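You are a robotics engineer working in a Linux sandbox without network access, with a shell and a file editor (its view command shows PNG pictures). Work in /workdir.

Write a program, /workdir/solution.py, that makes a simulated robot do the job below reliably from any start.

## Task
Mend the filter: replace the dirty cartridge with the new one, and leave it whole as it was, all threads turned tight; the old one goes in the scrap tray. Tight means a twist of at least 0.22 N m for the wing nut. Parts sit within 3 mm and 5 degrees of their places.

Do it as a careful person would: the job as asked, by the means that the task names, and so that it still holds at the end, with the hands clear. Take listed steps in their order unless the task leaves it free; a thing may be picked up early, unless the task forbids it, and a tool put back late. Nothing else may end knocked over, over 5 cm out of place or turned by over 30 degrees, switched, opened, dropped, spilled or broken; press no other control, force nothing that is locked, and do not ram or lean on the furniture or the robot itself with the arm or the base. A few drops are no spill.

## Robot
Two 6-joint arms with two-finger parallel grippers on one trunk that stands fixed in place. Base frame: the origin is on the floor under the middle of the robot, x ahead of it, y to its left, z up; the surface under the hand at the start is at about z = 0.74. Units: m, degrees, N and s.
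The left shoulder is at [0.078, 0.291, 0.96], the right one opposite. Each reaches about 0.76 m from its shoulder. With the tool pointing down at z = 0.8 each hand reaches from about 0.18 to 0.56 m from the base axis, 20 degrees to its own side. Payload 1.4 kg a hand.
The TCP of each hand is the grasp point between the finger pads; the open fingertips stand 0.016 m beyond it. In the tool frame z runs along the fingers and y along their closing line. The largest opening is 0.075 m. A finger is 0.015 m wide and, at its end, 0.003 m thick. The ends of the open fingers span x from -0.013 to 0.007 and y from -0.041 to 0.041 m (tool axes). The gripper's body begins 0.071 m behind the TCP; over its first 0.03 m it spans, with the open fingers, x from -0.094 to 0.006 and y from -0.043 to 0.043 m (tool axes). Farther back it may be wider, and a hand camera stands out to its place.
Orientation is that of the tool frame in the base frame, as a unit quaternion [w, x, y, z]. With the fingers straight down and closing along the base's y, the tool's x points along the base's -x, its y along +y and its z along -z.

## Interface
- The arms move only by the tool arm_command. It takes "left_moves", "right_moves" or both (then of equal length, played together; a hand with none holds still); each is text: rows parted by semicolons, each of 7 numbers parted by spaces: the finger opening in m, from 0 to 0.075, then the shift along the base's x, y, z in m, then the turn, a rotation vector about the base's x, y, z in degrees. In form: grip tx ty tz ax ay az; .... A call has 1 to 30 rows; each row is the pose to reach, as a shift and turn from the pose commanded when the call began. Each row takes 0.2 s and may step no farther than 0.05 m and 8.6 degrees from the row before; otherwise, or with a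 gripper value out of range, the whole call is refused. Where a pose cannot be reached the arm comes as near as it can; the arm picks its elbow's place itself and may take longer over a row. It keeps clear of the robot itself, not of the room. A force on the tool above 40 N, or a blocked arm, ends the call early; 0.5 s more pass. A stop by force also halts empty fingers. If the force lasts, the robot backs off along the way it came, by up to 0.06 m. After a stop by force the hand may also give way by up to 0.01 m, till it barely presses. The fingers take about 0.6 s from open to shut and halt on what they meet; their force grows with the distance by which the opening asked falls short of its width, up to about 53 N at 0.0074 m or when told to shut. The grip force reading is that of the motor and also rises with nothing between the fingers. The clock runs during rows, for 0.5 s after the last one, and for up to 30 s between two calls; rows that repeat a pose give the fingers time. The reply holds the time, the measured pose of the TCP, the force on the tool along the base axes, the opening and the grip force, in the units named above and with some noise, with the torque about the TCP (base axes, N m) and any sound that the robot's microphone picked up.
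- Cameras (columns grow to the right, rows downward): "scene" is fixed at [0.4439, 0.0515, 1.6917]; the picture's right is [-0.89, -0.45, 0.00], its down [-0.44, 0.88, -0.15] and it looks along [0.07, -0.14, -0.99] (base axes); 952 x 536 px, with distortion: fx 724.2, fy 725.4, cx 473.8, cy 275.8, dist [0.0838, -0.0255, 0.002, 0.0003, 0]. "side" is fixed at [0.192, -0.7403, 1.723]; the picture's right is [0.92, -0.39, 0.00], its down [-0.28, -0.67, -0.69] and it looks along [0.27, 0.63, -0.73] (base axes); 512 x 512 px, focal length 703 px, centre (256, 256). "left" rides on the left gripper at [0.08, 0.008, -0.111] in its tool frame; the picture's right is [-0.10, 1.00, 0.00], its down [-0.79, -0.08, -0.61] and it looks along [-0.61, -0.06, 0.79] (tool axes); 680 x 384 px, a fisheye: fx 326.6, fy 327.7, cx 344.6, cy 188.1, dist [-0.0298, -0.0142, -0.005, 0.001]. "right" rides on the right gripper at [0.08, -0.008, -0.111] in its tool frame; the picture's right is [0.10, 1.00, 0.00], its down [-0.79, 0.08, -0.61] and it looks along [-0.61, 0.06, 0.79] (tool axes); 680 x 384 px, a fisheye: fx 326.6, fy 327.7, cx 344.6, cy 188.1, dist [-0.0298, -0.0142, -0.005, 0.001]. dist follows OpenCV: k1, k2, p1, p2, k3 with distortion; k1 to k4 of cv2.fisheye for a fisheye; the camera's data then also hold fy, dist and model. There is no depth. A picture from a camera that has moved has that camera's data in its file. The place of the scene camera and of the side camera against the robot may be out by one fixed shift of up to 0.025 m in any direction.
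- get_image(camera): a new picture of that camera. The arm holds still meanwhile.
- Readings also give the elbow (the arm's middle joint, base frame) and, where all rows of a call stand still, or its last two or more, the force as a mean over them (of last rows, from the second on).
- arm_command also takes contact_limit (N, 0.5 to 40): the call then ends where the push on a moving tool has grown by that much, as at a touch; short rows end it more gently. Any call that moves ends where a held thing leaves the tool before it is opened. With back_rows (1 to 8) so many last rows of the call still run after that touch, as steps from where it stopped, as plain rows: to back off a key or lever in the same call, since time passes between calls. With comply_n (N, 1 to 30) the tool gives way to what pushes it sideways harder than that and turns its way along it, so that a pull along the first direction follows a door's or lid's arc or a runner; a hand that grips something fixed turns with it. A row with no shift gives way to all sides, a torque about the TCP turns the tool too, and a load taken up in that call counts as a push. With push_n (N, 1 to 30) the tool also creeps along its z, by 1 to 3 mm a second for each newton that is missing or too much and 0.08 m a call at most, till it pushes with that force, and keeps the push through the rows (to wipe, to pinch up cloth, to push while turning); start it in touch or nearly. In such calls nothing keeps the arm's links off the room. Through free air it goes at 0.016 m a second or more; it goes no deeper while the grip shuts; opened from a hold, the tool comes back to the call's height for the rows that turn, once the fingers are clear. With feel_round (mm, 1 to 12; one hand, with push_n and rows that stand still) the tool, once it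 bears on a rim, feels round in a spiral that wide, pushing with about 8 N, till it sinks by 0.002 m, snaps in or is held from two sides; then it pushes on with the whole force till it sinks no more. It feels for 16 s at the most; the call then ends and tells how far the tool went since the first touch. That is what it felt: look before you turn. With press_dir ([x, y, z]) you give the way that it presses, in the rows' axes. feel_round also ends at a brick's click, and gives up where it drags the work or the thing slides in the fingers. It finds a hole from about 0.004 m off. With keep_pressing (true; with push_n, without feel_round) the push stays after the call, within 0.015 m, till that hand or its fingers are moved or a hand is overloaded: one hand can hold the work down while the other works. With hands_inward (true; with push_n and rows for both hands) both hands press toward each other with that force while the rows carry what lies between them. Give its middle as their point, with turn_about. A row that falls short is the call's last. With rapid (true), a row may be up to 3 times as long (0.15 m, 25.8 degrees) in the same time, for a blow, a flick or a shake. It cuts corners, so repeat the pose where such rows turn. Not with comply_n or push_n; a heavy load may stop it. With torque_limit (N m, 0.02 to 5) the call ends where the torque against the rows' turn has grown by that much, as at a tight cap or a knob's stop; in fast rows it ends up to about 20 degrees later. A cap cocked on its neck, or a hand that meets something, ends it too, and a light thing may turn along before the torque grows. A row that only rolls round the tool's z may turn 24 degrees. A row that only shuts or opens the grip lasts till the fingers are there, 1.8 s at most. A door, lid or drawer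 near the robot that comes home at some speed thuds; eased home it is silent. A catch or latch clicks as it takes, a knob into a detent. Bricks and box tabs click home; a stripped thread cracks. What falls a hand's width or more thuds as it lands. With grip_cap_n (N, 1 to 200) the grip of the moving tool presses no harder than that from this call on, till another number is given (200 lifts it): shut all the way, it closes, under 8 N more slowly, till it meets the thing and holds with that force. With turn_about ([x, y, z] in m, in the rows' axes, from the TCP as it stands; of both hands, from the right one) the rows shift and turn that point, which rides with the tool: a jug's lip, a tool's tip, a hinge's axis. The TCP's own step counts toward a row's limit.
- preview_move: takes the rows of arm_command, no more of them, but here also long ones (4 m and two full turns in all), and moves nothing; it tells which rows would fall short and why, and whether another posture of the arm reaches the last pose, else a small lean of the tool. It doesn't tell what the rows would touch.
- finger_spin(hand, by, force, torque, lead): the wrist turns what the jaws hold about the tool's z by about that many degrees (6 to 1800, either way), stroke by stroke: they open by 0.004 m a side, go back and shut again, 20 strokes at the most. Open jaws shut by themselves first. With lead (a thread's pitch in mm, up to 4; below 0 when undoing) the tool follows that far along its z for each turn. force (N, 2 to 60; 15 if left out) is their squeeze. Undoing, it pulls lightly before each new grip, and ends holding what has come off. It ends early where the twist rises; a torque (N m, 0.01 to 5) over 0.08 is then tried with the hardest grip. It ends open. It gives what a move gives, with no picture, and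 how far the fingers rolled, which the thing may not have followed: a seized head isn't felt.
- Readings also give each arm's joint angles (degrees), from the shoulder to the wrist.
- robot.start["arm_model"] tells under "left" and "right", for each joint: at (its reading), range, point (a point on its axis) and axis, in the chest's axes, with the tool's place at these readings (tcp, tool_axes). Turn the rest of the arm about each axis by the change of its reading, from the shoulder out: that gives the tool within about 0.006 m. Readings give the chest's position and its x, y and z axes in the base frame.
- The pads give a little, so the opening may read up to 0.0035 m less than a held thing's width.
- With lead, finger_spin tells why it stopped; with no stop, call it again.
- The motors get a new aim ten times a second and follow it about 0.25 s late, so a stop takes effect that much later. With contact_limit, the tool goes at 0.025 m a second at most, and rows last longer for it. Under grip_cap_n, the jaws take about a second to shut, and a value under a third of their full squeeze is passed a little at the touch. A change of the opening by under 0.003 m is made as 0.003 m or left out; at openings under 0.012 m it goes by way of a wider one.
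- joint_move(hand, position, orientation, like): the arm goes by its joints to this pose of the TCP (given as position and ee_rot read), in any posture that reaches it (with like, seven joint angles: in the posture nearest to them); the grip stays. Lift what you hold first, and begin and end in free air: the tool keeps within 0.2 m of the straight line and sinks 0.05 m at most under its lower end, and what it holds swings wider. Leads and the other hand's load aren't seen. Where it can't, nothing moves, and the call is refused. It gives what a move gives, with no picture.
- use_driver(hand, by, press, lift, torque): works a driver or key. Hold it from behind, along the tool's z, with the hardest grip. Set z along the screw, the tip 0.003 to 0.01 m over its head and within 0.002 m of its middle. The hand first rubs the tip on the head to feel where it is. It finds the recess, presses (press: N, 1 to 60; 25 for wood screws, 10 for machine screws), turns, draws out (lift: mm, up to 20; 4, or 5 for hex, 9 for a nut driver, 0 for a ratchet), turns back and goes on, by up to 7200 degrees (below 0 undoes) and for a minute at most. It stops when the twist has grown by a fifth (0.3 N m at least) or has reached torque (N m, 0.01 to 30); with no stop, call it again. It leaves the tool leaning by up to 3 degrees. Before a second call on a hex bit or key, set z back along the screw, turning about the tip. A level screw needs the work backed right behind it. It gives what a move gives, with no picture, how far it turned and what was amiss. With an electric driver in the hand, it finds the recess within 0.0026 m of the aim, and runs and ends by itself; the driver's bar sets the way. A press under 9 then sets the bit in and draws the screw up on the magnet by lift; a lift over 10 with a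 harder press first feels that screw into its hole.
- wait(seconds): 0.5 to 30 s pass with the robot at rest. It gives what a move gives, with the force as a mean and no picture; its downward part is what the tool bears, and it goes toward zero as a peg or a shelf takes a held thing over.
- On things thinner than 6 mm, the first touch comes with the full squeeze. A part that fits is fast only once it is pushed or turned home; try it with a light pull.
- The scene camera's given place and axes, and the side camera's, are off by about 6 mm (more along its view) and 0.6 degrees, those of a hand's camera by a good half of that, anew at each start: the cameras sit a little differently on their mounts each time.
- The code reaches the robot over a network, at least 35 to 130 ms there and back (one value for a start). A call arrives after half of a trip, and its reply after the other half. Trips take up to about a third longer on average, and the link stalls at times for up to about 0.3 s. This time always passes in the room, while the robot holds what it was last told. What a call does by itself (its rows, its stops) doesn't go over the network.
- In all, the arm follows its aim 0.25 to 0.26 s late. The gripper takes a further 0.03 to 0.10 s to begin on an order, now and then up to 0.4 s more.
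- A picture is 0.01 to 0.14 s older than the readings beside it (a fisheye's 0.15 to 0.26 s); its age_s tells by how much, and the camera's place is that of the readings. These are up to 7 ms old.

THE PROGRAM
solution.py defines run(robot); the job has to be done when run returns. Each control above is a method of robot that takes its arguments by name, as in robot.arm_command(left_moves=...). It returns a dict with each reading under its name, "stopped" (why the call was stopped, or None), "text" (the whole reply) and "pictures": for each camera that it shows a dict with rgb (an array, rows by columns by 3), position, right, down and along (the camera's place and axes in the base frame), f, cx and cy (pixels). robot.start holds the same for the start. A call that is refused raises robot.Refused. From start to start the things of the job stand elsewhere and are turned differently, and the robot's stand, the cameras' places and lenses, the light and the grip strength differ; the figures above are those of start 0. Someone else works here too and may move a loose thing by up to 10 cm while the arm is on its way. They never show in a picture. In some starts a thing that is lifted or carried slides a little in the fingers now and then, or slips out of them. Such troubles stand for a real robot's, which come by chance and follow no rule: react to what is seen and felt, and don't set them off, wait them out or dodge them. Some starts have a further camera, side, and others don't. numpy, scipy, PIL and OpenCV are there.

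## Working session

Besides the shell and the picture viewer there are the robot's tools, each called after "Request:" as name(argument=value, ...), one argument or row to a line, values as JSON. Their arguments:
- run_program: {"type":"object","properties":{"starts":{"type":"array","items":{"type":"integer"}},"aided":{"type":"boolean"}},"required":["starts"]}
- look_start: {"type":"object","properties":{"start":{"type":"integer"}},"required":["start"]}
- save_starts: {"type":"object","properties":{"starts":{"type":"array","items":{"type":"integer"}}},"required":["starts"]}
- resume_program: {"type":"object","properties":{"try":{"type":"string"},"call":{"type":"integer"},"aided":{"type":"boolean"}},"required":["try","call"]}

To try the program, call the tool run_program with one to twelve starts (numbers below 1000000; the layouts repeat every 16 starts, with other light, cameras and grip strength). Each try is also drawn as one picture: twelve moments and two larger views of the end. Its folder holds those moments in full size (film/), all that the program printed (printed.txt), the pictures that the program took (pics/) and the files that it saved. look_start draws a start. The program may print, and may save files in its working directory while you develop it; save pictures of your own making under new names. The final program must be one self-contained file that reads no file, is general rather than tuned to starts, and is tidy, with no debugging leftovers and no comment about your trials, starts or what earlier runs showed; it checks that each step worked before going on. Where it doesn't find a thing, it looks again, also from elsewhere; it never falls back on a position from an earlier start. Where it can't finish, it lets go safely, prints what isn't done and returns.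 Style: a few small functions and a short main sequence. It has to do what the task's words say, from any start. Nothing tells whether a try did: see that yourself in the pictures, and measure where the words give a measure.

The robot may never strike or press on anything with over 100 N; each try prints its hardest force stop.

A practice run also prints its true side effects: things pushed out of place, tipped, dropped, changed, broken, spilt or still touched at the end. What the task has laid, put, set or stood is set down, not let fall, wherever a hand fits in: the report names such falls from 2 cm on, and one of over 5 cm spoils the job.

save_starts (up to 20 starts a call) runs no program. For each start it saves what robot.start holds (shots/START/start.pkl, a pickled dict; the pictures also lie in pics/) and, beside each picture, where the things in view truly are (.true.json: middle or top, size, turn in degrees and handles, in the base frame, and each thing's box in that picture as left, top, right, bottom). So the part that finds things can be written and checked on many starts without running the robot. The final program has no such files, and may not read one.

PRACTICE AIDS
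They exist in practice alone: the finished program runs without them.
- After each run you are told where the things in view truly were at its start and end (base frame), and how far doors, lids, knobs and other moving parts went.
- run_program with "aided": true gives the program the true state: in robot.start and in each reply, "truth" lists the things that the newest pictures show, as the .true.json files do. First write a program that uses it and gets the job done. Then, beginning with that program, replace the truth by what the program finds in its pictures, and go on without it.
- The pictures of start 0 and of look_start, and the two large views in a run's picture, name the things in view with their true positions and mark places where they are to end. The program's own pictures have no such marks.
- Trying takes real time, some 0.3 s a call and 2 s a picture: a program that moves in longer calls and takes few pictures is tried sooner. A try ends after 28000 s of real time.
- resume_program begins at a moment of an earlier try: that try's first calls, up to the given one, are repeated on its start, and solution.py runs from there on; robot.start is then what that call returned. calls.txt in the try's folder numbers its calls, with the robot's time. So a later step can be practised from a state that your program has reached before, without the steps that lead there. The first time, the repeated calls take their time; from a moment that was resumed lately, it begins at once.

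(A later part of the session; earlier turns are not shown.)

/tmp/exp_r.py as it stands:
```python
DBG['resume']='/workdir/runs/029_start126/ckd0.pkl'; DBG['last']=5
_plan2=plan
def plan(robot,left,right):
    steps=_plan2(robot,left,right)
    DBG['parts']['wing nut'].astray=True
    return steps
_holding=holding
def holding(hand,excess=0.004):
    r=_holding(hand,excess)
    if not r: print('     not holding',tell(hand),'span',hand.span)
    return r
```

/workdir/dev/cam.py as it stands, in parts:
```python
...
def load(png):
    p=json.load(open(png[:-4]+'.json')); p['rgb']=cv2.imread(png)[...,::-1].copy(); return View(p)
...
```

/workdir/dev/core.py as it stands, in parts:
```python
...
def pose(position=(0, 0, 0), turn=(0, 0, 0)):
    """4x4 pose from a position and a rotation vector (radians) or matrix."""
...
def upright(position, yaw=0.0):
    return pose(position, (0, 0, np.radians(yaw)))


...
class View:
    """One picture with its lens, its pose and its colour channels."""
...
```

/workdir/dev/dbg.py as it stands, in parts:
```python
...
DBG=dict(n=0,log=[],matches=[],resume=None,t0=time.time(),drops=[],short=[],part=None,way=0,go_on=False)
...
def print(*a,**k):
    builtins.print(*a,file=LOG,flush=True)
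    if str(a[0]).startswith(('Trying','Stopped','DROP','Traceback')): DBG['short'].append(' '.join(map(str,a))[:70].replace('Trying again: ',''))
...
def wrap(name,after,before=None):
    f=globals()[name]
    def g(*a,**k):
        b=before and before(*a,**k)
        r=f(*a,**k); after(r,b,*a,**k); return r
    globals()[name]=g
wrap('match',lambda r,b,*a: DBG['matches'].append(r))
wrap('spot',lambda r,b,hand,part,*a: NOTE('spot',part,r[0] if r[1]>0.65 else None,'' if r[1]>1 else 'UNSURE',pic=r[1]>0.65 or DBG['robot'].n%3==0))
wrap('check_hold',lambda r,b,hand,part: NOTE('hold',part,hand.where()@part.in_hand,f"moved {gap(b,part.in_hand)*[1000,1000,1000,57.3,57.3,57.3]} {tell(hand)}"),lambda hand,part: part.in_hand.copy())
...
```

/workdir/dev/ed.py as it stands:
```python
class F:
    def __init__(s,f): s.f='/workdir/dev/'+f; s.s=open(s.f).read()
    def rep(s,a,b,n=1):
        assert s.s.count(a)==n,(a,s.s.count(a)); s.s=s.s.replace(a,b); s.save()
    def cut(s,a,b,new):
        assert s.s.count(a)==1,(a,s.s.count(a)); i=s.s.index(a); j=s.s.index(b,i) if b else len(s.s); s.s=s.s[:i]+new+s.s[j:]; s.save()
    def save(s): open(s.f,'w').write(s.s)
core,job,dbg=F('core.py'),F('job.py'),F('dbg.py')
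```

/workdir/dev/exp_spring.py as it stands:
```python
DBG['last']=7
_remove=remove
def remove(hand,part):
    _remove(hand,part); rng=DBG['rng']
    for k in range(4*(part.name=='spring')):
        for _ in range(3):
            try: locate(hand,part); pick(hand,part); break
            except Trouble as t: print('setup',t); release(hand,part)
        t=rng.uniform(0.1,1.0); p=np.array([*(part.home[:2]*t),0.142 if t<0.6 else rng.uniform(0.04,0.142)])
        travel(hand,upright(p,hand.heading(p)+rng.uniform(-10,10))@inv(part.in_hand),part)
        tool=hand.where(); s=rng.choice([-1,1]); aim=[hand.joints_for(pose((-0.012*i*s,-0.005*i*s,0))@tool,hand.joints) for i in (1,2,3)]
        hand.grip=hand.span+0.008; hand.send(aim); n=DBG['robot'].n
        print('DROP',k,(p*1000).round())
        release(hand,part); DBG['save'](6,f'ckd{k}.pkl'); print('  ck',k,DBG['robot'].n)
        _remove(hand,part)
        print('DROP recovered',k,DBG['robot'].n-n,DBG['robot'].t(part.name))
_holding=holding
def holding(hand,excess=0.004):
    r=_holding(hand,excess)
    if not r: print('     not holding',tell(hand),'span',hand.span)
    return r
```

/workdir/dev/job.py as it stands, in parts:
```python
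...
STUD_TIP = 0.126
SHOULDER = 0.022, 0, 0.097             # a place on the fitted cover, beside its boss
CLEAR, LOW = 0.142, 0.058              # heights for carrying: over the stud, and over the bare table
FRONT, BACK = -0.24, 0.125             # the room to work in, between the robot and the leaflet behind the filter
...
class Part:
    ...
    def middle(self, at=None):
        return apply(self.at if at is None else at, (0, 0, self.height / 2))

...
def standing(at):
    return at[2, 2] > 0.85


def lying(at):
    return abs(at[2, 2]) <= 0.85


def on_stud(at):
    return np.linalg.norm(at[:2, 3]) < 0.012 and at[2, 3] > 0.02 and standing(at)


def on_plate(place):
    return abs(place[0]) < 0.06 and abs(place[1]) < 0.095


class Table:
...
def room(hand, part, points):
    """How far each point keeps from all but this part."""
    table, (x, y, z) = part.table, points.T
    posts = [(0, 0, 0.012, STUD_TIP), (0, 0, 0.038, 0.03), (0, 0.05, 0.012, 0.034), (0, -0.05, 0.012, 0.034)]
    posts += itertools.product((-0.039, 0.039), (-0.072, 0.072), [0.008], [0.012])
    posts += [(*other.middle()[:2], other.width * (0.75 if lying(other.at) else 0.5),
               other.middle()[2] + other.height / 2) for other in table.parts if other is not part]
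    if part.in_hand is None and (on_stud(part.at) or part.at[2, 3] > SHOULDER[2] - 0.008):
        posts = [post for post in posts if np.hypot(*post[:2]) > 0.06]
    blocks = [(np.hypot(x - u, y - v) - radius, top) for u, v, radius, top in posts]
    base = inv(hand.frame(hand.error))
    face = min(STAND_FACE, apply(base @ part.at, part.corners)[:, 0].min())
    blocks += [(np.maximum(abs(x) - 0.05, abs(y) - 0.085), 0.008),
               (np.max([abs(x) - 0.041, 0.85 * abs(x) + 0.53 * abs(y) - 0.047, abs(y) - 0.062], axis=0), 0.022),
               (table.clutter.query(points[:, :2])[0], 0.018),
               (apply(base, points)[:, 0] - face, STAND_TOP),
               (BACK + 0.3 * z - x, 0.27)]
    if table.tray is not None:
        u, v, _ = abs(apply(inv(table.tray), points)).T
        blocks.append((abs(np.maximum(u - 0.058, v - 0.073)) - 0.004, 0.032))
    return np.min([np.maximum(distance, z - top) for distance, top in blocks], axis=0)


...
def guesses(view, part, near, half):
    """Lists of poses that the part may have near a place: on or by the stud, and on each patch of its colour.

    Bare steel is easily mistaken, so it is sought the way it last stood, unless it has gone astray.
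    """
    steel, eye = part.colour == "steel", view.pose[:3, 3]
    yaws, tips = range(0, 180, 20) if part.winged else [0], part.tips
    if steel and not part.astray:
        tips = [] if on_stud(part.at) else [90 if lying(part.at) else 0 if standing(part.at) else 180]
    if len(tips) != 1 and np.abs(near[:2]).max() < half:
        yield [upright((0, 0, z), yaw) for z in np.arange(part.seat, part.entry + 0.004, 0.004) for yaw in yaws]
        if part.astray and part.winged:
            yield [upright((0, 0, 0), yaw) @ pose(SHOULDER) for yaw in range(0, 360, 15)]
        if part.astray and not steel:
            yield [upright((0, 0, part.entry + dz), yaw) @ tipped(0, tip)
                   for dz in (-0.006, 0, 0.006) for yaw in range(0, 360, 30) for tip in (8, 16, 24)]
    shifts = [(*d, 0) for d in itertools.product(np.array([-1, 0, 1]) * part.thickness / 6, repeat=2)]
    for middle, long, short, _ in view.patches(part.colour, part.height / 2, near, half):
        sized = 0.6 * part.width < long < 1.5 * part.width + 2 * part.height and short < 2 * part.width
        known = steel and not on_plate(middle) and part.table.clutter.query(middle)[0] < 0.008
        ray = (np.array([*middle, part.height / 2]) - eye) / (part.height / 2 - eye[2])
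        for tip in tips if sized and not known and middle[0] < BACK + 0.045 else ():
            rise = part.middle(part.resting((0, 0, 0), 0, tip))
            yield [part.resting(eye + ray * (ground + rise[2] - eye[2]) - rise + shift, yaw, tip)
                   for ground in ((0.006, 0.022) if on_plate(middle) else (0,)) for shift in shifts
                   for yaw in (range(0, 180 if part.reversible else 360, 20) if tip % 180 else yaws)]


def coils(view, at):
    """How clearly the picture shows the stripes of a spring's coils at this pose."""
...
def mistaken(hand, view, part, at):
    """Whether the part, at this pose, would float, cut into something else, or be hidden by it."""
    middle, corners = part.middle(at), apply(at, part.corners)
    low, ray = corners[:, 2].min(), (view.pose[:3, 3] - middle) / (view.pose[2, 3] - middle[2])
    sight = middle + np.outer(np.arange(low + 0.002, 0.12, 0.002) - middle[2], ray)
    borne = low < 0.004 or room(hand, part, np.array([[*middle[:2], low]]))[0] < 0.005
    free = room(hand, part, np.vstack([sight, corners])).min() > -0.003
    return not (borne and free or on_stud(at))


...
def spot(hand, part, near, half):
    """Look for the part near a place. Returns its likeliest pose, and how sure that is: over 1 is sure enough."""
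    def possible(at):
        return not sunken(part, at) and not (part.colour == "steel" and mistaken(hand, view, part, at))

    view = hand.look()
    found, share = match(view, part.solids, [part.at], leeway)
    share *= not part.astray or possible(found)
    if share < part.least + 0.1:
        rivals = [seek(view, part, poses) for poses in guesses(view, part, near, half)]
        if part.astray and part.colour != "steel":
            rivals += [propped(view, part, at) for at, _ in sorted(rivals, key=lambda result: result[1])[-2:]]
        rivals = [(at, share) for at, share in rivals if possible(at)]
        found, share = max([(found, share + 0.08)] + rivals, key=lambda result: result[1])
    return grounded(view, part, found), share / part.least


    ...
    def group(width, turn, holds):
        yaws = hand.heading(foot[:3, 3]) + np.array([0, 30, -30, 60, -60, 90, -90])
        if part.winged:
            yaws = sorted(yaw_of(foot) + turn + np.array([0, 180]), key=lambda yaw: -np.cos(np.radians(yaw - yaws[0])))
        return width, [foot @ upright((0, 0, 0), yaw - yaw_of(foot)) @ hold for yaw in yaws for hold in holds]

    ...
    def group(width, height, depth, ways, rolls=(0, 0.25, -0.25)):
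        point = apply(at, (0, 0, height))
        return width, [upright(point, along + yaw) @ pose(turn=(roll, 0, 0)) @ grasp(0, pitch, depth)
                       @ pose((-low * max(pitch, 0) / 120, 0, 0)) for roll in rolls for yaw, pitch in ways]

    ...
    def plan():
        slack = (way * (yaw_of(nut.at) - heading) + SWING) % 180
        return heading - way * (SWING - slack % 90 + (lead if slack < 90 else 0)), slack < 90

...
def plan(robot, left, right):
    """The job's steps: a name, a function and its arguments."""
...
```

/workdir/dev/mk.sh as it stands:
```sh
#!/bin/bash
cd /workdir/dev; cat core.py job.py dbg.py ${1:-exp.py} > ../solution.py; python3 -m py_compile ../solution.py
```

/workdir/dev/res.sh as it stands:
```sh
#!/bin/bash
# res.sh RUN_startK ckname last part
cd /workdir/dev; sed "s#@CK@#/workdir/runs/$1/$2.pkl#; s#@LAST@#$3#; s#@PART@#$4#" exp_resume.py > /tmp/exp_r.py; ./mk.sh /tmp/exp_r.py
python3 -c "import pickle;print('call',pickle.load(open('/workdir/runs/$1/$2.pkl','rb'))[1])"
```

```bash
cd /workdir/runs; python3 - <<'E'
import glob,re,numpy as np,collections
D=collections.defaultdict(list)
for d in glob.glob('02[0-5]_start*')+glob.glob('03[17]_start*'):
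    try: L=open(d+'/log.txt').read().split('\n')
    except: continue
    st=0; bad=False
    for l in L:
        if l.startswith('STEP'): st=l.split()[2]; bad=False
        if l.startswith(('DROP','Trying')): bad=True
        m=re.search(r'(spot|hold) spring \[([^]]*)\].*share \[([0-9.]+)',l)
        if m and not bad:
            p=[float(x) for x in m.group(2).split()]
            D[(st,m.group(1),'stud' if np.hypot(*p[:2])<10 else 'table')].append(float(m.group(3)))
for k,v in sorted(D.items()): print(k,len(v),np.percentile(v,[0,2,10,50,90]).round(2))
E
```

```text
('fit', 'hold', 'stud') 138 [0.26 0.37 0.47 0.54 0.59]
('fit', 'hold', 'table') 60 [0.28 0.45 0.54 0.61 0.66]
('fit', 'spot', 'stud') 49 [0.35 0.38 0.41 0.45 0.51]
('fit', 'spot', 'table') 120 [0.46 0.51 0.56 0.63 0.73]
('take', 'hold', 'stud') 63 [0.38 0.43 0.47 0.54 0.6 ]
('take', 'hold', 'table') 106 [0.47 0.48 0.54 0.64 0.73]
('take', 'spot', 'stud') 134 [0.4  0.42 0.48 0.52 0.55]
('take', 'spot', 'table') 53 [0.5  0.52 0.59 0.68 0.74]
```

```bash
cd /workdir/runs; awk '/^DROP spring/{f=1} f' 037_start159/log.txt | grep -v "via\|UNSURE" | sed 's/marks [0-9.]* //; s/ err \[[^]]*\]//; s/  */ /g' | cut -c1-150 | head -24; grep -c "MADE ROOM" 037_start*/log.txt | tr '\n' ' '
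```

```text
DROP spring [-42. -16. 139.]
Trying again: the held thing left the tool.
 # 757 arm_command ["left hand out of reach, approached as far as the arm can: row 10 (row 10: the arm would meet the robot's body; short by 0.004 m a
 [772] spot spring [-305.9 -397. 11.8] yaw 178 tilt 89.0 share [0.42, 0.32, 0.32, 0.24] true [-163.0, -133.0, 9.0, -117.0, 0] 
Trying again: the left hand has no room for the spring.
 [775] spot spring [-307.4 -398.1 11.8] yaw 179 tilt 89.9 share [0.42] true [-163.0, -133.0, 9.0, -117.0, 0] 
Trying again: the left hand has no room for the spring.
 [777] spot spring [-306.3 -397.8 12.1] yaw 177 tilt 90.9 share [0.37] true [-163.0, -133.0, 9.0, -117.0, 0] 
Trying again: the left hand has no room for the spring.
 [779] spot spring [-305.9 -397.8 12.3] yaw 178 tilt 91.5 share [0.4] true [-163.0, -133.0, 9.0, -117.0, 0] 
Trying again: the left hand has no room for the spring.
 [781] spot spring [-305.1 -400.1 12.5] yaw 177 tilt 92.4 share [0.42, 0.36] true [-163.0, -133.0, 9.0, -117.0, 0] 
Trying again: the left hand has no room for the spring.
 [783] spot spring [-304.8 -396.9 12.7] yaw 176 tilt 93.1 share [0.36, 0.35] true [-163.0, -133.0, 9.0, -117.0, 0] 
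Trying again: the left hand has no room for the spring.
 [785] spot spring [-303.1 -396.7 12.9] yaw 178 tilt 93.6 share [0.37] true [-163.0, -133.0, 9.0, -117.0, 0] 
Trying again: the left hand has no room for the spring.
 [787] spot spring [-304.4 -397.1 13.1] yaw 180 tilt 94.3 share [0.37] true [-163.0, -133.0, 9.0, -117.0, 0] 
Trying again: the left hand has no room for the spring.
 [789] spot spring [-306.2 -397.8 13.1] yaw -180 tilt 94.4 share [0.38, 0.34] true [-163.0, -133.0, 9.0, -117.0, 0] 
Trying again: the left hand has no room for the spring.
 [791] spot spring [-307.1 -396.7 13.2] yaw -179 tilt 94.8 share [0.43, 0.33] true [-163.0, -133.0, 9.0, -117.0, 0] 
Trying again: the left hand has no room for the spring.
 [793] spot spring [-306.7 -396.9 13.2] yaw -178 tilt 94.7 share [0.4] true [-163.0, -133.0, 9.0, -117.0, 0] 
037_start158/log.txt:0 037_start159/log.txt:1 037_start160/log.txt:0 037_start161/log.txt:0 037_start162/log.txt:1 037_start163/log.txt:0 037_start164/log.txt:0 037_start165/log.txt:1 037_start166/log.txt:1 037_start167/log.txt:0 037_start168/log.txt:1 037_start169/log.txt:0 
```

```bash
cd /workdir/dev; python3 - <<'E'
exec(open('/workdir/dev/ed.py').read())
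job.rep('''    if len(tips) != 1 and np.abs(near[:2]).max() < half:
        yield [upright((0, 0, z), yaw) for z in np.arange(part.seat, part.entry + 0.004, 0.004) for yaw in yaws]
''','''    if steel and lying(part.at):
        yield [part.at]
    if len(tips) != 1 and np.abs(near[:2]).max() < half:
        levels = [part.seat] if steel else np.arange(part.seat, part.entry + 0.004, 0.004)
        yield [upright((0, 0, z), yaw) for z in levels for yaw in yaws]
''')
dbg.rep("wrap('match',lambda r,b,*a: DBG['matches'].append(r))","wrap('match',lambda r,b,*a: DBG['matches'].append(r))\nwrap('seek',lambda r,b,view,part,poses: part.colour=='steel' and lying(poses[0]) and DBG['matches'].append(r))")
E
sed -n '/^def guesses/,/^def propped/p' job.py; sed -i 's/t=rng.uniform(0.1,1.0)/t=rng.uniform(0.15,1.0)/; s/s=rng.choice(\[-1,1\])/s=rng.choice([-1,1])*rng.uniform(0.2,1)/' exp_spring.py; ./mk.sh exp_spring.py
```

```text
def guesses(view, part, near, half):
    """Lists of poses that the part may have near a place: on or by the stud, and on each patch of its colour.

    Bare steel is easily mistaken, so it is sought the way it last stood, unless it has gone astray.
    """
    steel, eye = part.colour == "steel", view.pose[:3, 3]
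    yaws, tips = range(0, 180, 20) if part.winged else [0], part.tips
    if steel and not part.astray:
        tips = [] if on_stud(part.at) else [90 if lying(part.at) else 0 if standing(part.at) else 180]
    if steel and lying(part.at):
        yield [part.at]
    if len(tips) != 1 and np.abs(near[:2]).max() < half:
        levels = [part.seat] if steel else np.arange(part.seat, part.entry + 0.004, 0.004)
        yield [upright((0, 0, z), yaw) for z in levels for yaw in yaws]
        if part.astray and part.winged:
            yield [upright((0, 0, 0), yaw) @ pose(SHOULDER) for yaw in range(0, 360, 15)]
        if part.astray and not steel:
            yield [upright((0, 0, part.entry + dz), yaw) @ tipped(0, tip)
                   for dz in (-0.006, 0, 0.006) for yaw in range(0, 360, 30) for tip in (8, 16, 24)]
    shifts = [(*d, 0) for d in itertools.product(np.array([-1, 0, 1]) * part.thickness / 6, repeat=2)]
    for middle, long, short, _ in view.patches(part.colour, part.height / 2, near, half):
        sized = 0.6 * part.width < long < 1.5 * part.width + 2 * part.height and short < 2 * part.width
        known = steel and not on_plate(middle) and part.table.clutter.query(middle)[0] < 0.008
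        ray = (np.array([*middle, part.height / 2]) - eye) / (part.height / 2 - eye[2])
        for tip in tips if sized and not known and middle[0] < BACK + 0.045 else ():
            rise = part.middle(part.resting((0, 0, 0), 0, tip))
            yield [part.resting(eye + ray * (ground + rise[2] - eye[2]) - rise + shift, yaw, tip)
                   for ground in ((0.006, 0.022) if on_plate(middle) else (0,)) for shift in shifts
                   for yaw in (range(0, 180 if part.reversible else 360, 20) if tip % 180 else yaws)]


def coils(view, at):
    """How clearly the picture shows the stripes of a spring's coils at this pose."""
    x, y, _ = apply(inv(at), view.pose[:3, 3])
    angle, z = np.meshgrid(np.arctan2(y, x) + np.linspace(-1.1, 1.1, 11), np.linspace(0, 0.0178, 24))
    points = apply(inv(view.pose) @ at, np.dstack([0.0105 * np.cos(angle), 0.0105 * np.sin(angle), z]))
    shade = np.log(cv2.remap(view.channel["grey"], view.lens(points).astype(np.float32), None, cv2.INTER_LINEAR) + 10)
    shade -= shade.mean(0)
    return abs(np.mean(shade * np.exp(2j * np.pi * z / 0.0046))) / (shade.std() + 0.05)


def seek(view, part, poses):
    """The best pose near one of these, and its share. A lying spring shows little outline, so its coils count."""
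    if part.colour != "steel" or not lying(poses[0]):
        return match(view, part.solids, poses, leeway)
    for step in (0.004, 0.003, 0.002, 0.001, 0):
        at = max(poses, key=lambda at: coils(view, at))
        poses = [upright(part.middle(at) + (x, y, 0), 2500 * turn) @ pose(-part.middle(at)) @ at
                 for x, y, turn in itertools.product((-step, 0, step), repeat=3)]
    return at, 1.7 * coils(view, at)


def propped(view, part, at):
```

Request:
run_program(
  starts=[170,171,172,173,174,175,176,177],
  aided=true,
)

```text
start 170: the program ran to its end; ended at 1157 s after 858 calls; force stops 0; side effects: none; picture: runs/038_start170/film.png
truly, at the start (base frame, m): new cartridge middle [0.521, 0.294, 0.762], turned -125.0 degrees; finned filter cover middle [0.5, 0.05, 0.81], turned -90.0 degrees; wing nut middle [0.5, 0.05, 0.861], turned -90.0 degrees; scrap top [0.55, -0.18, 0.744], turned -90.0 degrees; front sprocket middle [0.28, 0.17, 0.748], turned -78.0 degrees; smallest silver gear middle [0.34, 0.29, 0.749], turned -94.0 degrees; scrap tray middle [0.55, -0.18, 0.756], turned -90.0 degrees
truly, at the end (base frame, m): new cartridge middle [0.521, 0.294, 0.762], turned -125.0 degrees; filter spring middle [0.396, 0.005, 0.749], turned 64.0 degrees; finned filter cover middle [0.323, -0.12, 0.78], turned -119.0 degrees; wing nut middle [0.386, 0.081, 0.75], turned -123.0 degrees; dirty cartridge middle [0.5, 0.05, 0.792], turned -90.0 degrees; scrap top [0.55, -0.18, 0.744], turned -90.0 degrees; smallest silver gear middle [0.34, 0.29, 0.749], turned -94.0 degrees; front sprocket middle [0.28, 0.17, 0.748], turned -78.0 degrees; scrap tray middle [0.55, -0.18, 0.756], turned -90.0 degrees
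9 notes; last: ['DROP recovered 3 76 [-104.0, -45.0, 9.0, 64.0, 0]'] END 858 t 854

start 171: the program ran to its end; ended at 1250 s after 795 calls; force stops 0; side effects: none; picture: runs/038_start171/film.png
truly, at the start (base frame, m): new cartridge middle [0.564, 0.205, 0.762], turned -88.0 degrees; finned filter cover middle [0.5, 0.05, 0.81], turned -90.0 degrees; wing nut middle [0.5, 0.05, 0.861], turned -90.0 degrees; scrap top [0.55, -0.18, 0.744], turned -90.0 degrees; front sprocket middle [0.28, 0.17, 0.748], turned -78.0 degrees; smallest silver gear middle [0.34, 0.29, 0.749], turned -94.0 degrees; scrap tray middle [0.55, -0.18, 0.756], turned -90.0 degrees
truly, at the end (base frame, m): new cartridge middle [0.564, 0.205, 0.762], turned -88.0 degrees; filter spring middle [0.482, 0.041, 0.823], turned -84.0 degrees; finned filter cover middle [0.312, -0.032, 0.78], turned -114.0 degrees; wing nut middle [0.385, 0.08, 0.75], turned -124.0 degrees; dirty cartridge middle [0.499, 0.05, 0.792], turned -90.0 degrees; scrap top [0.55, -0.18, 0.744], turned -90.0 degrees; smallest silver gear middle [0.34, 0.29, 0.749], turned -94.0 degrees; front sprocket middle [0.28, 0.17, 0.748], turned -78.0 degrees; scrap tray middle [0.55, -0.18, 0.756], turned -90.0 degrees
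5 notes; last: ['Stopped: the spring is not to be seen. Not done: take off the spring.'] END 795 t 969

start 172: the program ran to its end; ended at 1267 s after 944 calls; force stops 0; side effects: none; picture: runs/038_start172/film.png
truly, at the start (base frame, m): new cartridge middle [0.507, 0.231, 0.762], turned -53.0 degrees; finned filter cover middle [0.5, 0.05, 0.81], turned -90.0 degrees; wing nut middle [0.5, 0.05, 0.861], turned -90.0 degrees; scrap top [0.55, -0.18, 0.744], turned -90.0 degrees; scrap tray middle [0.55, -0.18, 0.756], turned -90.0 degrees; front sprocket middle [0.28, 0.17, 0.748], turned -78.0 degrees; smallest silver gear middle [0.34, 0.29, 0.749], turned -94.0 degrees
truly, at the end (base frame, m): new cartridge middle [0.507, 0.231, 0.762], turned -53.0 degrees; filter spring middle [0.398, 0.005, 0.749], turned -29.0 degrees; finned filter cover middle [0.414, -0.18, 0.78], turned -112.0 degrees; wing nut middle [0.384, 0.08, 0.75], turned -125.0 degrees; dirty cartridge middle [0.5, 0.05, 0.792], turned -90.0 degrees; scrap top [0.55, -0.18, 0.744], turned -90.0 degrees; smallest silver gear middle [0.34, 0.29, 0.749], turned -94.0 degrees; front sprocket middle [0.28, 0.17, 0.748], turned -78.0 degrees; scrap tray middle [0.55, -0.18, 0.756], turned -90.0 degrees
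8 notes; last: ['DROP recovered 3 62 [-102.0, -45.0, 9.0, -29.0, 0]'] END 944 t 1013

start 173: the program ran to its end; ended at 1519 s after 1111 calls; force stops 0; side effects: none; picture: runs/038_start173/film.png
truly, at the start (base frame, m): new cartridge middle [0.492, 0.25, 0.762], turned -61.0 degrees; finned filter cover middle [0.5, 0.05, 0.81], turned -90.0 degrees; wing nut middle [0.5, 0.05, 0.861], turned -90.0 degrees; scrap top [0.55, -0.18, 0.744], turned -90.0 degrees; front sprocket middle [0.28, 0.17, 0.748], turned -78.0 degrees; smallest silver gear middle [0.34, 0.29, 0.749], turned -94.0 degrees; scrap tray middle [0.55, -0.18, 0.756], turned -90.0 degrees
truly, at the end (base frame, m): new cartridge middle [0.492, 0.25, 0.762], turned -61.0 degrees; filter spring middle [0.397, 0.004, 0.749], turned 31.0 degrees; finned filter cover middle [0.323, -0.154, 0.78], turned -121.0 degrees; wing nut middle [0.384, 0.079, 0.75], turned -124.0 degrees; dirty cartridge middle [0.5, 0.05, 0.792], turned -90.0 degrees; scrap top [0.55, -0.18, 0.744], turned -90.0 degrees; smallest silver gear middle [0.34, 0.29, 0.749], turned -94.0 degrees; front sprocket middle [0.28, 0.17, 0.748], turned -78.0 degrees; scrap tray middle [0.55, -0.18, 0.756], turned -90.0 degrees
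24 notes; last: ['DROP recovered 3 131 [-103.0, -46.0, 9.0, 31.0, 0]'] END 1111 t 1195

start 174: the program ran to its end; ended at 1522 s after 1134 calls; force stops 0; side effects: none; picture: runs/038_start174/film.png
truly, at the start (base frame, m): new cartridge middle [0.525, 0.199, 0.762], turned -98.0 degrees; finned filter cover middle [0.5, 0.05, 0.81], turned -90.0 degrees; wing nut middle [0.5, 0.05, 0.861], turned -90.0 degrees; scrap top [0.55, -0.18, 0.744], turned -90.0 degrees; front sprocket middle [0.28, 0.17, 0.748], turned -78.0 degrees; smallest silver gear middle [0.34, 0.29, 0.749], turned -94.0 degrees; scrap tray middle [0.55, -0.18, 0.756], turned -90.0 degrees
truly, at the end (base frame, m): new cartridge middle [0.525, 0.199, 0.762], turned -98.0 degrees; filter spring middle [0.39, 0.012, 0.749], turned 63.0 degrees; finned filter cover middle [0.324, -0.152, 0.78], turned -121.0 degrees; wing nut middle [0.386, 0.079, 0.75], turned -124.0 degrees; dirty cartridge middle [0.5, 0.05, 0.792], turned -90.0 degrees; scrap top [0.55, -0.18, 0.744], turned -90.0 degrees; smallest silver gear middle [0.34, 0.29, 0.749], turned -94.0 degrees; front sprocket middle [0.28, 0.17, 0.748], turned -78.0 degrees; scrap tray middle [0.55, -0.18, 0.756], turned -90.0 degrees
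23 notes; last: ['DROP recovered 3 144 [-110.0, -38.0, 9.0, 63.0, 180]'] END 1134 t 1212

start 175: the program ran to its end; ended at 1452 s after 1004 calls; force stops 0; side effects: of spring on the floor; picture: runs/038_start175/film.png
truly, at the start (base frame, m): new cartridge middle [0.448, 0.283, 0.762], turned -55.0 degrees; finned filter cover middle [0.5, 0.05, 0.81], turned -90.0 degrees; wing nut middle [0.5, 0.05, 0.861], turned -90.0 degrees; scrap top [0.55, -0.18, 0.744], turned -90.0 degrees; front sprocket middle [0.28, 0.17, 0.748], turned -78.0 degrees; smallest silver gear middle [0.34, 0.29, 0.749], turned -94.0 degrees; scrap tray middle [0.55, -0.18, 0.756], turned -90.0 degrees
truly, at the end (base frame, m): new cartridge middle [0.448, 0.283, 0.762], turned -55.0 degrees; finned filter cover middle [0.294, -0.183, 0.78], turned -125.0 degrees; wing nut middle [0.385, 0.08, 0.75], turned -125.0 degrees; dirty cartridge middle [0.5, 0.05, 0.792], turned -90.0 degrees; scrap top [0.55, -0.18, 0.744], turned -90.0 degrees; smallest silver gear middle [0.34, 0.29, 0.749], turned -94.0 degrees; front sprocket middle [0.28, 0.17, 0.748], turned -78.0 degrees; scrap tray middle [0.55, -0.18, 0.756], turned -90.0 degrees
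21 notes; last: ['Stopped: the spring did not get to its place. Not done: take off the s'] END 1004 t 1138

start 176: the program ran to its end; ended at 1351 s after 900 calls; force stops 0; side effects: of spring on the floor; picture: runs/038_start176/film.png
truly, at the start (base frame, m): new cartridge middle [0.562, 0.168, 0.762], turned -121.0 degrees; finned filter cover middle [0.5, 0.05, 0.81], turned -90.0 degrees; wing nut middle [0.5, 0.05, 0.861], turned -90.0 degrees; scrap top [0.55, -0.18, 0.744], turned -90.0 degrees; front sprocket middle [0.28, 0.17, 0.748], turned -78.0 degrees; smallest silver gear middle [0.34, 0.29, 0.749], turned -94.0 degrees; scrap tray middle [0.55, -0.18, 0.756], turned -90.0 degrees
truly, at the end (base frame, m): new cartridge middle [0.562, 0.168, 0.762], turned -121.0 degrees; finned filter cover middle [0.312, -0.032, 0.78], turned -114.0 degrees; wing nut middle [0.384, 0.081, 0.75], turned -126.0 degrees; dirty cartridge middle [0.5, 0.05, 0.792], turned -90.0 degrees; scrap top [0.55, -0.18, 0.744], turned -90.0 degrees; smallest silver gear middle [0.34, 0.29, 0.749], turned -94.0 degrees; front sprocket middle [0.28, 0.17, 0.748], turned -78.0 degrees; scrap tray middle [0.55, -0.18, 0.756], turned -90.0 degrees
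7 notes; last: ['Stopped: the spring is not to be seen. Not done: take off the spring.'] END 900 t 1076

start 177: the program ran to its end; ended at 2079 s after 1480 calls; force stops 0; side effects: of spring on the floor; picture: runs/038_start177/film.png
truly, at the start (base frame, m): new cartridge middle [0.54, 0.221, 0.762], turned -79.0 degrees; finned filter cover middle [0.5, 0.05, 0.81], turned -90.0 degrees; wing nut middle [0.5, 0.05, 0.861], turned -90.0 degrees; scrap top [0.55, -0.18, 0.744], turned -90.0 degrees; front sprocket middle [0.28, 0.17, 0.748], turned -78.0 degrees; smallest silver gear middle [0.34, 0.29, 0.749], turned -94.0 degrees; scrap tray middle [0.55, -0.18, 0.756], turned -90.0 degrees
truly, at the end (base frame, m): new cartridge middle [0.54, 0.221, 0.762], turned -79.0 degrees; finned filter cover middle [0.312, -0.031, 0.78], turned -110.0 degrees; wing nut middle [0.386, 0.08, 0.75], turned -126.0 degrees; dirty cartridge middle [0.5, 0.05, 0.792], turned -94.0 degrees; scrap top [0.55, -0.18, 0.744], turned -90.0 degrees; smallest silver gear middle [0.34, 0.29, 0.749], turned -94.0 degrees; front sprocket middle [0.28, 0.17, 0.748], turned -78.0 degrees; scrap tray middle [0.55, -0.18, 0.756], turned -90.0 degrees
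23 notes; last: ['Stopped: the spring is not to be seen. Not done: take off the spring.'] END 1480 t 1385
```

```bash
cd /workdir/runs; python3 /tmp/drops.py 038 | cut -c1-170; for k in 175 176 177; do grep -h "^DROP [0-9]" 038_start$k/log.txt | tail -1; grep -n "true \[[-0-9., ]*-7[0-9][0-9]" 038_start$k/log.txt | head -1 | cut -c1-200; done
```

```text
170 0 [-187,-26,9,-71,180] OK 128 0:28 0:28 / 0:22 0:20 /
170 1 [-100,-52,9,-84,180] OK 54 0:22 0:20 /
170 2 [-181,-8,9,-30,180] OK 58 0:22 0:21 /
170 3 [-111,-39,12,-77,90] OK 76 0:50 N 0:-40 1:40 /
171 0 [-81,-36,9,-67,0] OK 64 0:38 0:38 /
171 1 [-18,-9,83,-84,0] FAIL |
172 0 [-139,-50,9,-83,0] OK 127 0:28 0:29 / 0:22 0:22 /
172 1 [-221,-177,9,-172,0] OK 153 0:28 0:28 / 0:22 0:22 /
172 2 [-112,-33,9,-119,0] OK 55 0:22 0:21 /
172 3 [-243,-20,9,-73,0] OK 62 0:22 0:21 /
173 0 [-98,-57,9,-113,0] OK 57 0:22 0:21 /
173 1 [-155,-457,12,88,90] OK 326 R R R R R R R R R R R R R R | 1:28 1:-40 G 2:29 / 0:50 0:-41 / 0:22 0:22 /
173 2 [-122,-38,9,-134,180] OK 61 0:30 0:30 /
173 3 [-150,-50,9,26,0] OK 131 0:28 0:28 / 0:22 0:20 /
174 0 [-76,-35,9,-120,0] OK 60 0:30 0:31 /
174 1 [-83,-24,12,-137,90] OK 339 0:22 0:36 M 0:30 N R 0:22 N 0:22 N 0:22 N 0:22 N 0:22 N 0:22 N 1:-5 N 1:-5 N 1:12 N 1:-5 N 0:22 N | 0:40 1:-28 / 0:30 0:22 0:21 /
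174 2 [-83,-37,9,-61,0] OK 62 0:38 0:37 /
174 3 [-154,-57,12,-58,90] OK 144 0:28 0:29 / 0:-40 1:40 /
175 0 [-89,-21,12,177,90] OK 67 0:50 0:-39 /
175 1 [-145,-95,9,30,180] OK 130 0:28 0:28 / 0:22 0:23 /
175 2 [-655,1808,-728,-94,90] FAIL | 0:30 M R R R R R R R R R R R R R
176 0 [-68,-30,9,-99,0] OK 63 0:30 0:31 /
176 1 [-102,-41,9,-127,0] OK 55 0:22 0:21 /
176 2 [-1365,1012,-728,135,90] FAIL |
177 0 [-1320,-49,-728,-116,90] FAIL 0:38 M 0:22 N 0:27 N 0:31 M 0:16 M 0:-1 M 1:12 M 1:-21 M 0:-39 N 0:40 N 1:-5 M 3:12 M 2:12 D 3:-21 N | 0:48 N 1:28 M 0:48 N 2:-38 N 0:
Counter({'OK': 21, 'FAIL': 4})
DROP 2 [-28. -12. 142.]
133:  [713] spot spring None share [0.17, 0.16] marks 0.61 true [-655.0, 1808.0, -728.0, -94.0, 90] UNSURE
DROP 2 [-28. -12. 142.]
118:  [625] spot spring None share [0.33, 0.23, 0.23, 0.2] marks 0.56 true [-1365.0, 1012.0, -728.0, 135.0, 90] UNSURE
DROP 0 [-41. -18. 142.]
76:  [443] spot spring [-0.1 -0.2 73.4] yaw 0 tilt 0.1 share [0.3, 0.26, 0.22, 0.2] marks 0.54 true [-1320.0, -49.0, -728.0, -116.0, 90] err [1319.9   48.8  810.4] UNSURE
```

```bash
cd /workdir/runs; awk '/^DROP 1/{f=1} f' 038_start174/log.txt | grep -v "#\|via" | sed 's/marks [0-9.]* //; s/spring //; s/  */ /g' | cut -c1-150 | head -16; awk '/^DROP 0/{f=1} f' 038_start177/log.txt | grep -v "#\|via\|UNSURE" | sed 's/marks [0-9.]* //; s/ true.*//; s/spring //; s/  */ /g' | cut -c1-150 | head -14
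cat > /tmp/coil2.py <<'E'
import pickle,glob,cv2,numpy as np,sys
exec(open('/workdir/dev/core.py').read()+open('/workdir/dev/job.py').read())
steps=plan(None,None,None); part={a.name:a for s in steps for a in s if isinstance(a,Part)}['spring']
import collections
D=collections.defaultdict(list)
for d in sorted(glob.glob('/workdir/runs/03[278]_start*')):
    origin=pickle.load(open(d+'/ck6.pkl','rb'))[4]
    for e in pickle.load(open(d+'/log.pkl','rb')):
        t=e['truth'].get('filter spring')
        if e['tag']!='spot' or e['name']!='spring' or not t: continue
        c=np.array(t['centre'])-origin; seen=e['seen']['filter spring']>=e['n']-1
        pic=dict(e['pic']); pic['rgb']=cv2.imdecode(pic['rgb'],1)
        ledge=seen and c[2]>0.07 and np.hypot(*c[:2])>0.01
        if not ledge and (e['at'] is None or lying(e['at'])): continue
        v=View(pic); v.pose=e['pose']; at=upright(c-[0,0,0.009]) if ledge else e['at']
        dist=np.linalg.norm(v.pose[:3,3]-part.middle(at))
        ok=np.linalg.norm(part.middle(at)-c)<0.005 and t['tilt'] not in range(30,150)
        if not ok and on_stud(at) and not seen and c[2]>0: continue
        D[('ledge' if ledge else 'real' if ok else 'junk','stud' if on_stud(at) else 'table','near' if dist<0.24 else 'far')].append(coils(v,at))
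for k,v in sorted(D.items()): print(k,len(v),np.percentile(v,[0,10,25,50,75,90,100]).round(2))
E
python3 /tmp/coil2.py
```

```text
DROP 1 [-74. -32. 61.]
 not holding open 0.0 F[-1.3 0.3 0. ] Tz 0.02 span 0.023
 ck 1 530
 [534] spot [-82. -25.1 0. ] yaw -5 tilt 0.0 share [0.4, 0.3, 0.23, 0.21] true [-83.0, -24.0, 12.0, -137.0, 90] err [ 1. -1.1 -3. ] UNSURE
 [536] spot [-82. -25.5 0. ] yaw 5 tilt 0.0 share [0.33, 0.26, 0.19, 0.19] true [-83.0, -24.0, 12.0, -137.0, 90] err [ 1. -1.5 -3. ] UNSURE
 [539] spot [-73.4 -29. 11.8] yaw 142 tilt 90.0 share [0.35, 0.29, 0.25, 0.23] true [-83.0, -24.0, 12.0, -137.0, 90] err [ 2.5 0.4 -0.2] UNSURE
 [542] spot [-74.1 -31.6 11.8] yaw 138 tilt 90.0 share [0.35, 0.33, 0.18] true [-83.0, -24.0, 12.0, -137.0, 90] err [ 2.3 -1.5 -0.2] UNSURE
 [545] spot [-81.5 -34.4 11.8] yaw 125 tilt 90.0 share [0.31, 0.29, 0.28, 0.19] true [-83.0, -24.0, 12.0, -137.0, 90] err [-3.7 -3. -0.2] UNSURE
 [548] spot [-82.2 -25.4 0. ] yaw -3 tilt 0.0 share [0.3, 0.28, 0.18, 0.17] true [-83.0, -24.0, 12.0, -137.0, 90] err [ 0.8 -1.4 -3. ] UNSURE
 [551] spot [-74.7 -28.1 11.8] yaw 142 tilt 90.0 share [0.37, 0.32, 0.28, 0.28] true [-83.0, -24.0, 12.0, -137.0, 90] err [ 1.2 1.3 -0.2] UNSURE
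 [554] spot [-81.7 -24.7 0. ] yaw -0 tilt 0.0 share [0.42, 0.25, 0.22, 0.19] true [-83.0, -24.0, 12.0, -137.0, 90] err [ 1.3 -0.7 -3. ] 
 [555] chose [(0, 3)] at [-85.6 -24.2 21.7] y-h 30 pitch 22 roll 0 w 23 room 9
 [559] spot [ 22.6 -73.6 7.9] yaw 2 tilt 13.9 share [0.41, 0.27, 0.26, 0.21] true [-83.0, -24.0, 12.0, -137.0, 90] err [103.8 -48.5 4.7] 
 [560] chose [(0, 0)] at [ 15. -68.8 28. ] y-h 1 pitch 36 roll 1 w 23 room -4
 [565] spot [ 23.6 -74.5 6.4] yaw 2 tilt 4.4 share [0.24, 0.19, 0.17] true [-83.0, -24.0, 12.0, -137.0, 90] err [105.9 -50.4 3.4] UNSURE
 not holding open 0.0 F[-3.5 2.4 0. ] Tz 0.05 span 0.023
DROP 0 [-41. -18. 142.]
 not holding open 0.0 F[-1.2 1.7 -0.5] Tz -0.01 span 0.023
 ck 0 440
 [513] spot [-73.8 -24.1 0. ] yaw 0 tilt 0.0 share [0.32]
 [514] chose [(0, 5)] at [-78. -23.5 20.5] y-h 30 pitch 38 roll -0 w 23 room 4
 not holding open 0.0 F[-0.1 -0.3 0.5] Tz 0.03 span 0.023
Trying again: the fingers missed the spring, or caught more than it.
 [540] spot [-73.7 -24.9 0. ] yaw -2 tilt 0.0 share [0.32, 0.28]
 [541] chose [(0, 0)] at [-76.8 -22.5 21.7] y-h 0 pitch 22 roll 0 w 23 room 1
Trying again: the is no longer where it was.
 [633] spot [-29.3 -59. 23.6] yaw 2 tilt 7.2 share [0.41, 0.18, 0.14]
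 [634] chose [(0, 3)] at [-35.4 -60. 44.7] y-h 31 pitch 27 roll 5 w 23 room 4
Trying again: the is no longer where it was.
 [803] spot [-26.7 -57.9 21.5] yaw 3 tilt 8.7 share [0.38]
('junk', 'stud', 'far') 10 [0.02 0.02 0.04 0.08 0.09 0.1  0.11]
('junk', 'stud', 'near') 4 [0.01 0.01 0.02 0.02 0.03 0.03 0.04]
('junk', 'table', 'far') 238 [0.   0.01 0.02 0.03 0.05 0.07 0.12]
('junk', 'table', 'near') 17 [0.01 0.01 0.03 0.05 0.09 0.11 0.12]
('ledge', 'table', 'far') 45 [0.   0.01 0.05 0.19 0.28 0.32 0.44]
('ledge', 'table', 'near') 9 [0.   0.   0.   0.13 0.24 0.36 0.37]
('real', 'stud', 'far') 26 [0.07 0.08 0.12 0.17 0.21 0.22 0.23]
('real', 'stud', 'near') 38 [0.03 0.13 0.2  0.27 0.31 0.33 0.35]
('real', 'table', 'far') 193 [0.01 0.03 0.04 0.06 0.08 0.1  0.15]
('real', 'table', 'near') 95 [0.08 0.17 0.21 0.25 0.31 0.33 0.42]
```

```bash
cd /workdir/dev; cp job.py job_v10a.py; python3 - <<'E'
exec(open('/workdir/dev/ed.py').read())
job.rep('''SHOULDER = 0.022, 0, 0.097             # a place on the fitted cover, beside its boss
''','')
job.rep('''def on_plate(place):''','''def on_ledge(at):
    """Whether a small part at this pose stands beside the stud, on the cartridge or on the cover's shoulder."""
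    return at[2, 3] > 0.068 and np.linalg.norm(at[:2, 3]) < 0.03 and not on_stud(at)


def on_plate(place):''')
job.rep('''    if part.in_hand is None and (on_stud(part.at) or part.at[2, 3] > SHOULDER[2] - 0.008):
        posts = [post for post in posts if np.hypot(*post[:2]) > 0.06]
''','''    if part.in_hand is None and (on_stud(part.at) or on_ledge(part.at)):
        posts = [post for post in posts if np.hypot(*post[:2]) > 0.06] + [(0, 0, 0.005, STUD_TIP)] * on_ledge(part.at)
''')
job.rep("def on_ledge(at):","def on_ledge(at):")
job.rep("return at[2, 3] > 0.068 and np.linalg.norm(at[:2, 3]) < 0.03 and not on_stud(at)","return bool(at[2, 3] > 0.068 and 0.012 <= np.linalg.norm(at[:2, 3]) < 0.03 and standing(at))")
job.rep('''        if part.astray and part.winged:
            yield [upright((0, 0, 0), yaw) @ pose(SHOULDER) for yaw in range(0, 360, 15)]
''','''        if part.astray and part.height < 0.03:
            yield [upright((0, 0, 0.097 if part.winged else part.seat), yaw) @ pose((0.021, 0, 0))
                   for yaw in range(0, 360, 15)]
''')
job.rep('''    """The best pose near one of these, and its share. A lying spring shows little outline, so its coils count."""
    if part.colour != "steel" or not lying(poses[0]):
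''','''    """The best pose near one of these, and its share. Where a spring shows little outline, its coils count."""
    if part.colour != "steel" or not (lying(poses[0]) or on_ledge(poses[0])):
''')
job.rep('not (borne and free or on_stud(at))','not (borne and free or on_stud(at) or on_ledge(at))')
job.rep('found, share = max([(found, share + 0.08)] + rivals,','found, share = max([(found, share + 0.08 * (not part.astray))] + rivals,')
job.rep('''[90 if lying(part.at) else 0 if standing(part.at) else 180]''','''[90 if lying(part.at) else 0]''')
dbg.rep("part.colour=='steel' and lying(poses[0]) and","part.colour=='steel' and (lying(poses[0]) or on_ledge(poses[0])) and")
E
awk 'length>120' job.py core.py; ./res.sh 038_start171 ckd1 7 spring
```

```text
call 535
```

Request:
resume_program(
  try="038_start171",
  call=535,
  aided=true,
)

```text
start 171: the program ran to its end; ended at 913 s after 64 calls; force stops 0; side effects: none; picture: runs/039_start171/film.png
truly, at the start (base frame, m): new cartridge middle [0.564, 0.205, 0.762], turned -88.0 degrees; finned filter cover middle [0.5, 0.05, 0.81], turned -90.0 degrees; wing nut middle [0.5, 0.05, 0.861], turned -90.0 degrees; scrap top [0.55, -0.18, 0.744], turned -90.0 degrees; front sprocket middle [0.28, 0.17, 0.748], turned -78.0 degrees; smallest silver gear middle [0.34, 0.29, 0.749], turned -94.0 degrees; scrap tray middle [0.55, -0.18, 0.756], turned -90.0 degrees
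truly, at the end (base frame, m): new cartridge middle [0.564, 0.205, 0.762], turned -88.0 degrees; filter spring middle [0.396, 0.003, 0.749], turned -154.0 degrees; finned filter cover middle [0.312, -0.032, 0.78], turned -114.0 degrees; wing nut middle [0.385, 0.08, 0.75], turned -124.0 degrees; dirty cartridge middle [0.499, 0.05, 0.792], turned -90.0 degrees; scrap top [0.55, -0.18, 0.744], turned -90.0 degrees; smallest silver gear middle [0.34, 0.29, 0.749], turned -94.0 degrees; front sprocket middle [0.28, 0.17, 0.748], turned -78.0 degrees; scrap tray middle [0.55, -0.18, 0.756], turned -90.0 degrees
0 notes; last: [] END 599 t 333
```

```bash
cd /workdir/dev; cp job.py job_v10.py; cp core.py core_v10.py
cat > exp_all.py <<'E'
def _setup():
    rng=DBG['rng']; ds=[]
    for name,step,p,lo,hi in [('wing nut',4,0.35,0.03,0.2),('cover',5,0.35,0.02,0.3),('spring',6,0.6,0.02,0.1),('dirty cartridge',7,0.25,0.03,0.3),('new cartridge',8,0.35,0.03,0.4),('spring',9,0.4,0.02,0.3),('cover',10,0.25,0.03,0.4),('wing nut',11,0.4,0.02,0.3)]:
        if rng.random()<p:
            w=rng.uniform(lo,hi)
            ds.append((name,step,lambda way,at,w=w,step=step: way>w and at[2,3]>0.008 and (step in (5,6,7) or not (np.linalg.norm(at[:2,3])<0.006 and at[2,3]<0.13))))
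    DBG['drops']=ds; print('drops',[d[:2] for d in ds])
DBG['setup']=_setup
E
./mk.sh exp_all.py
```

```text
(no output)
```

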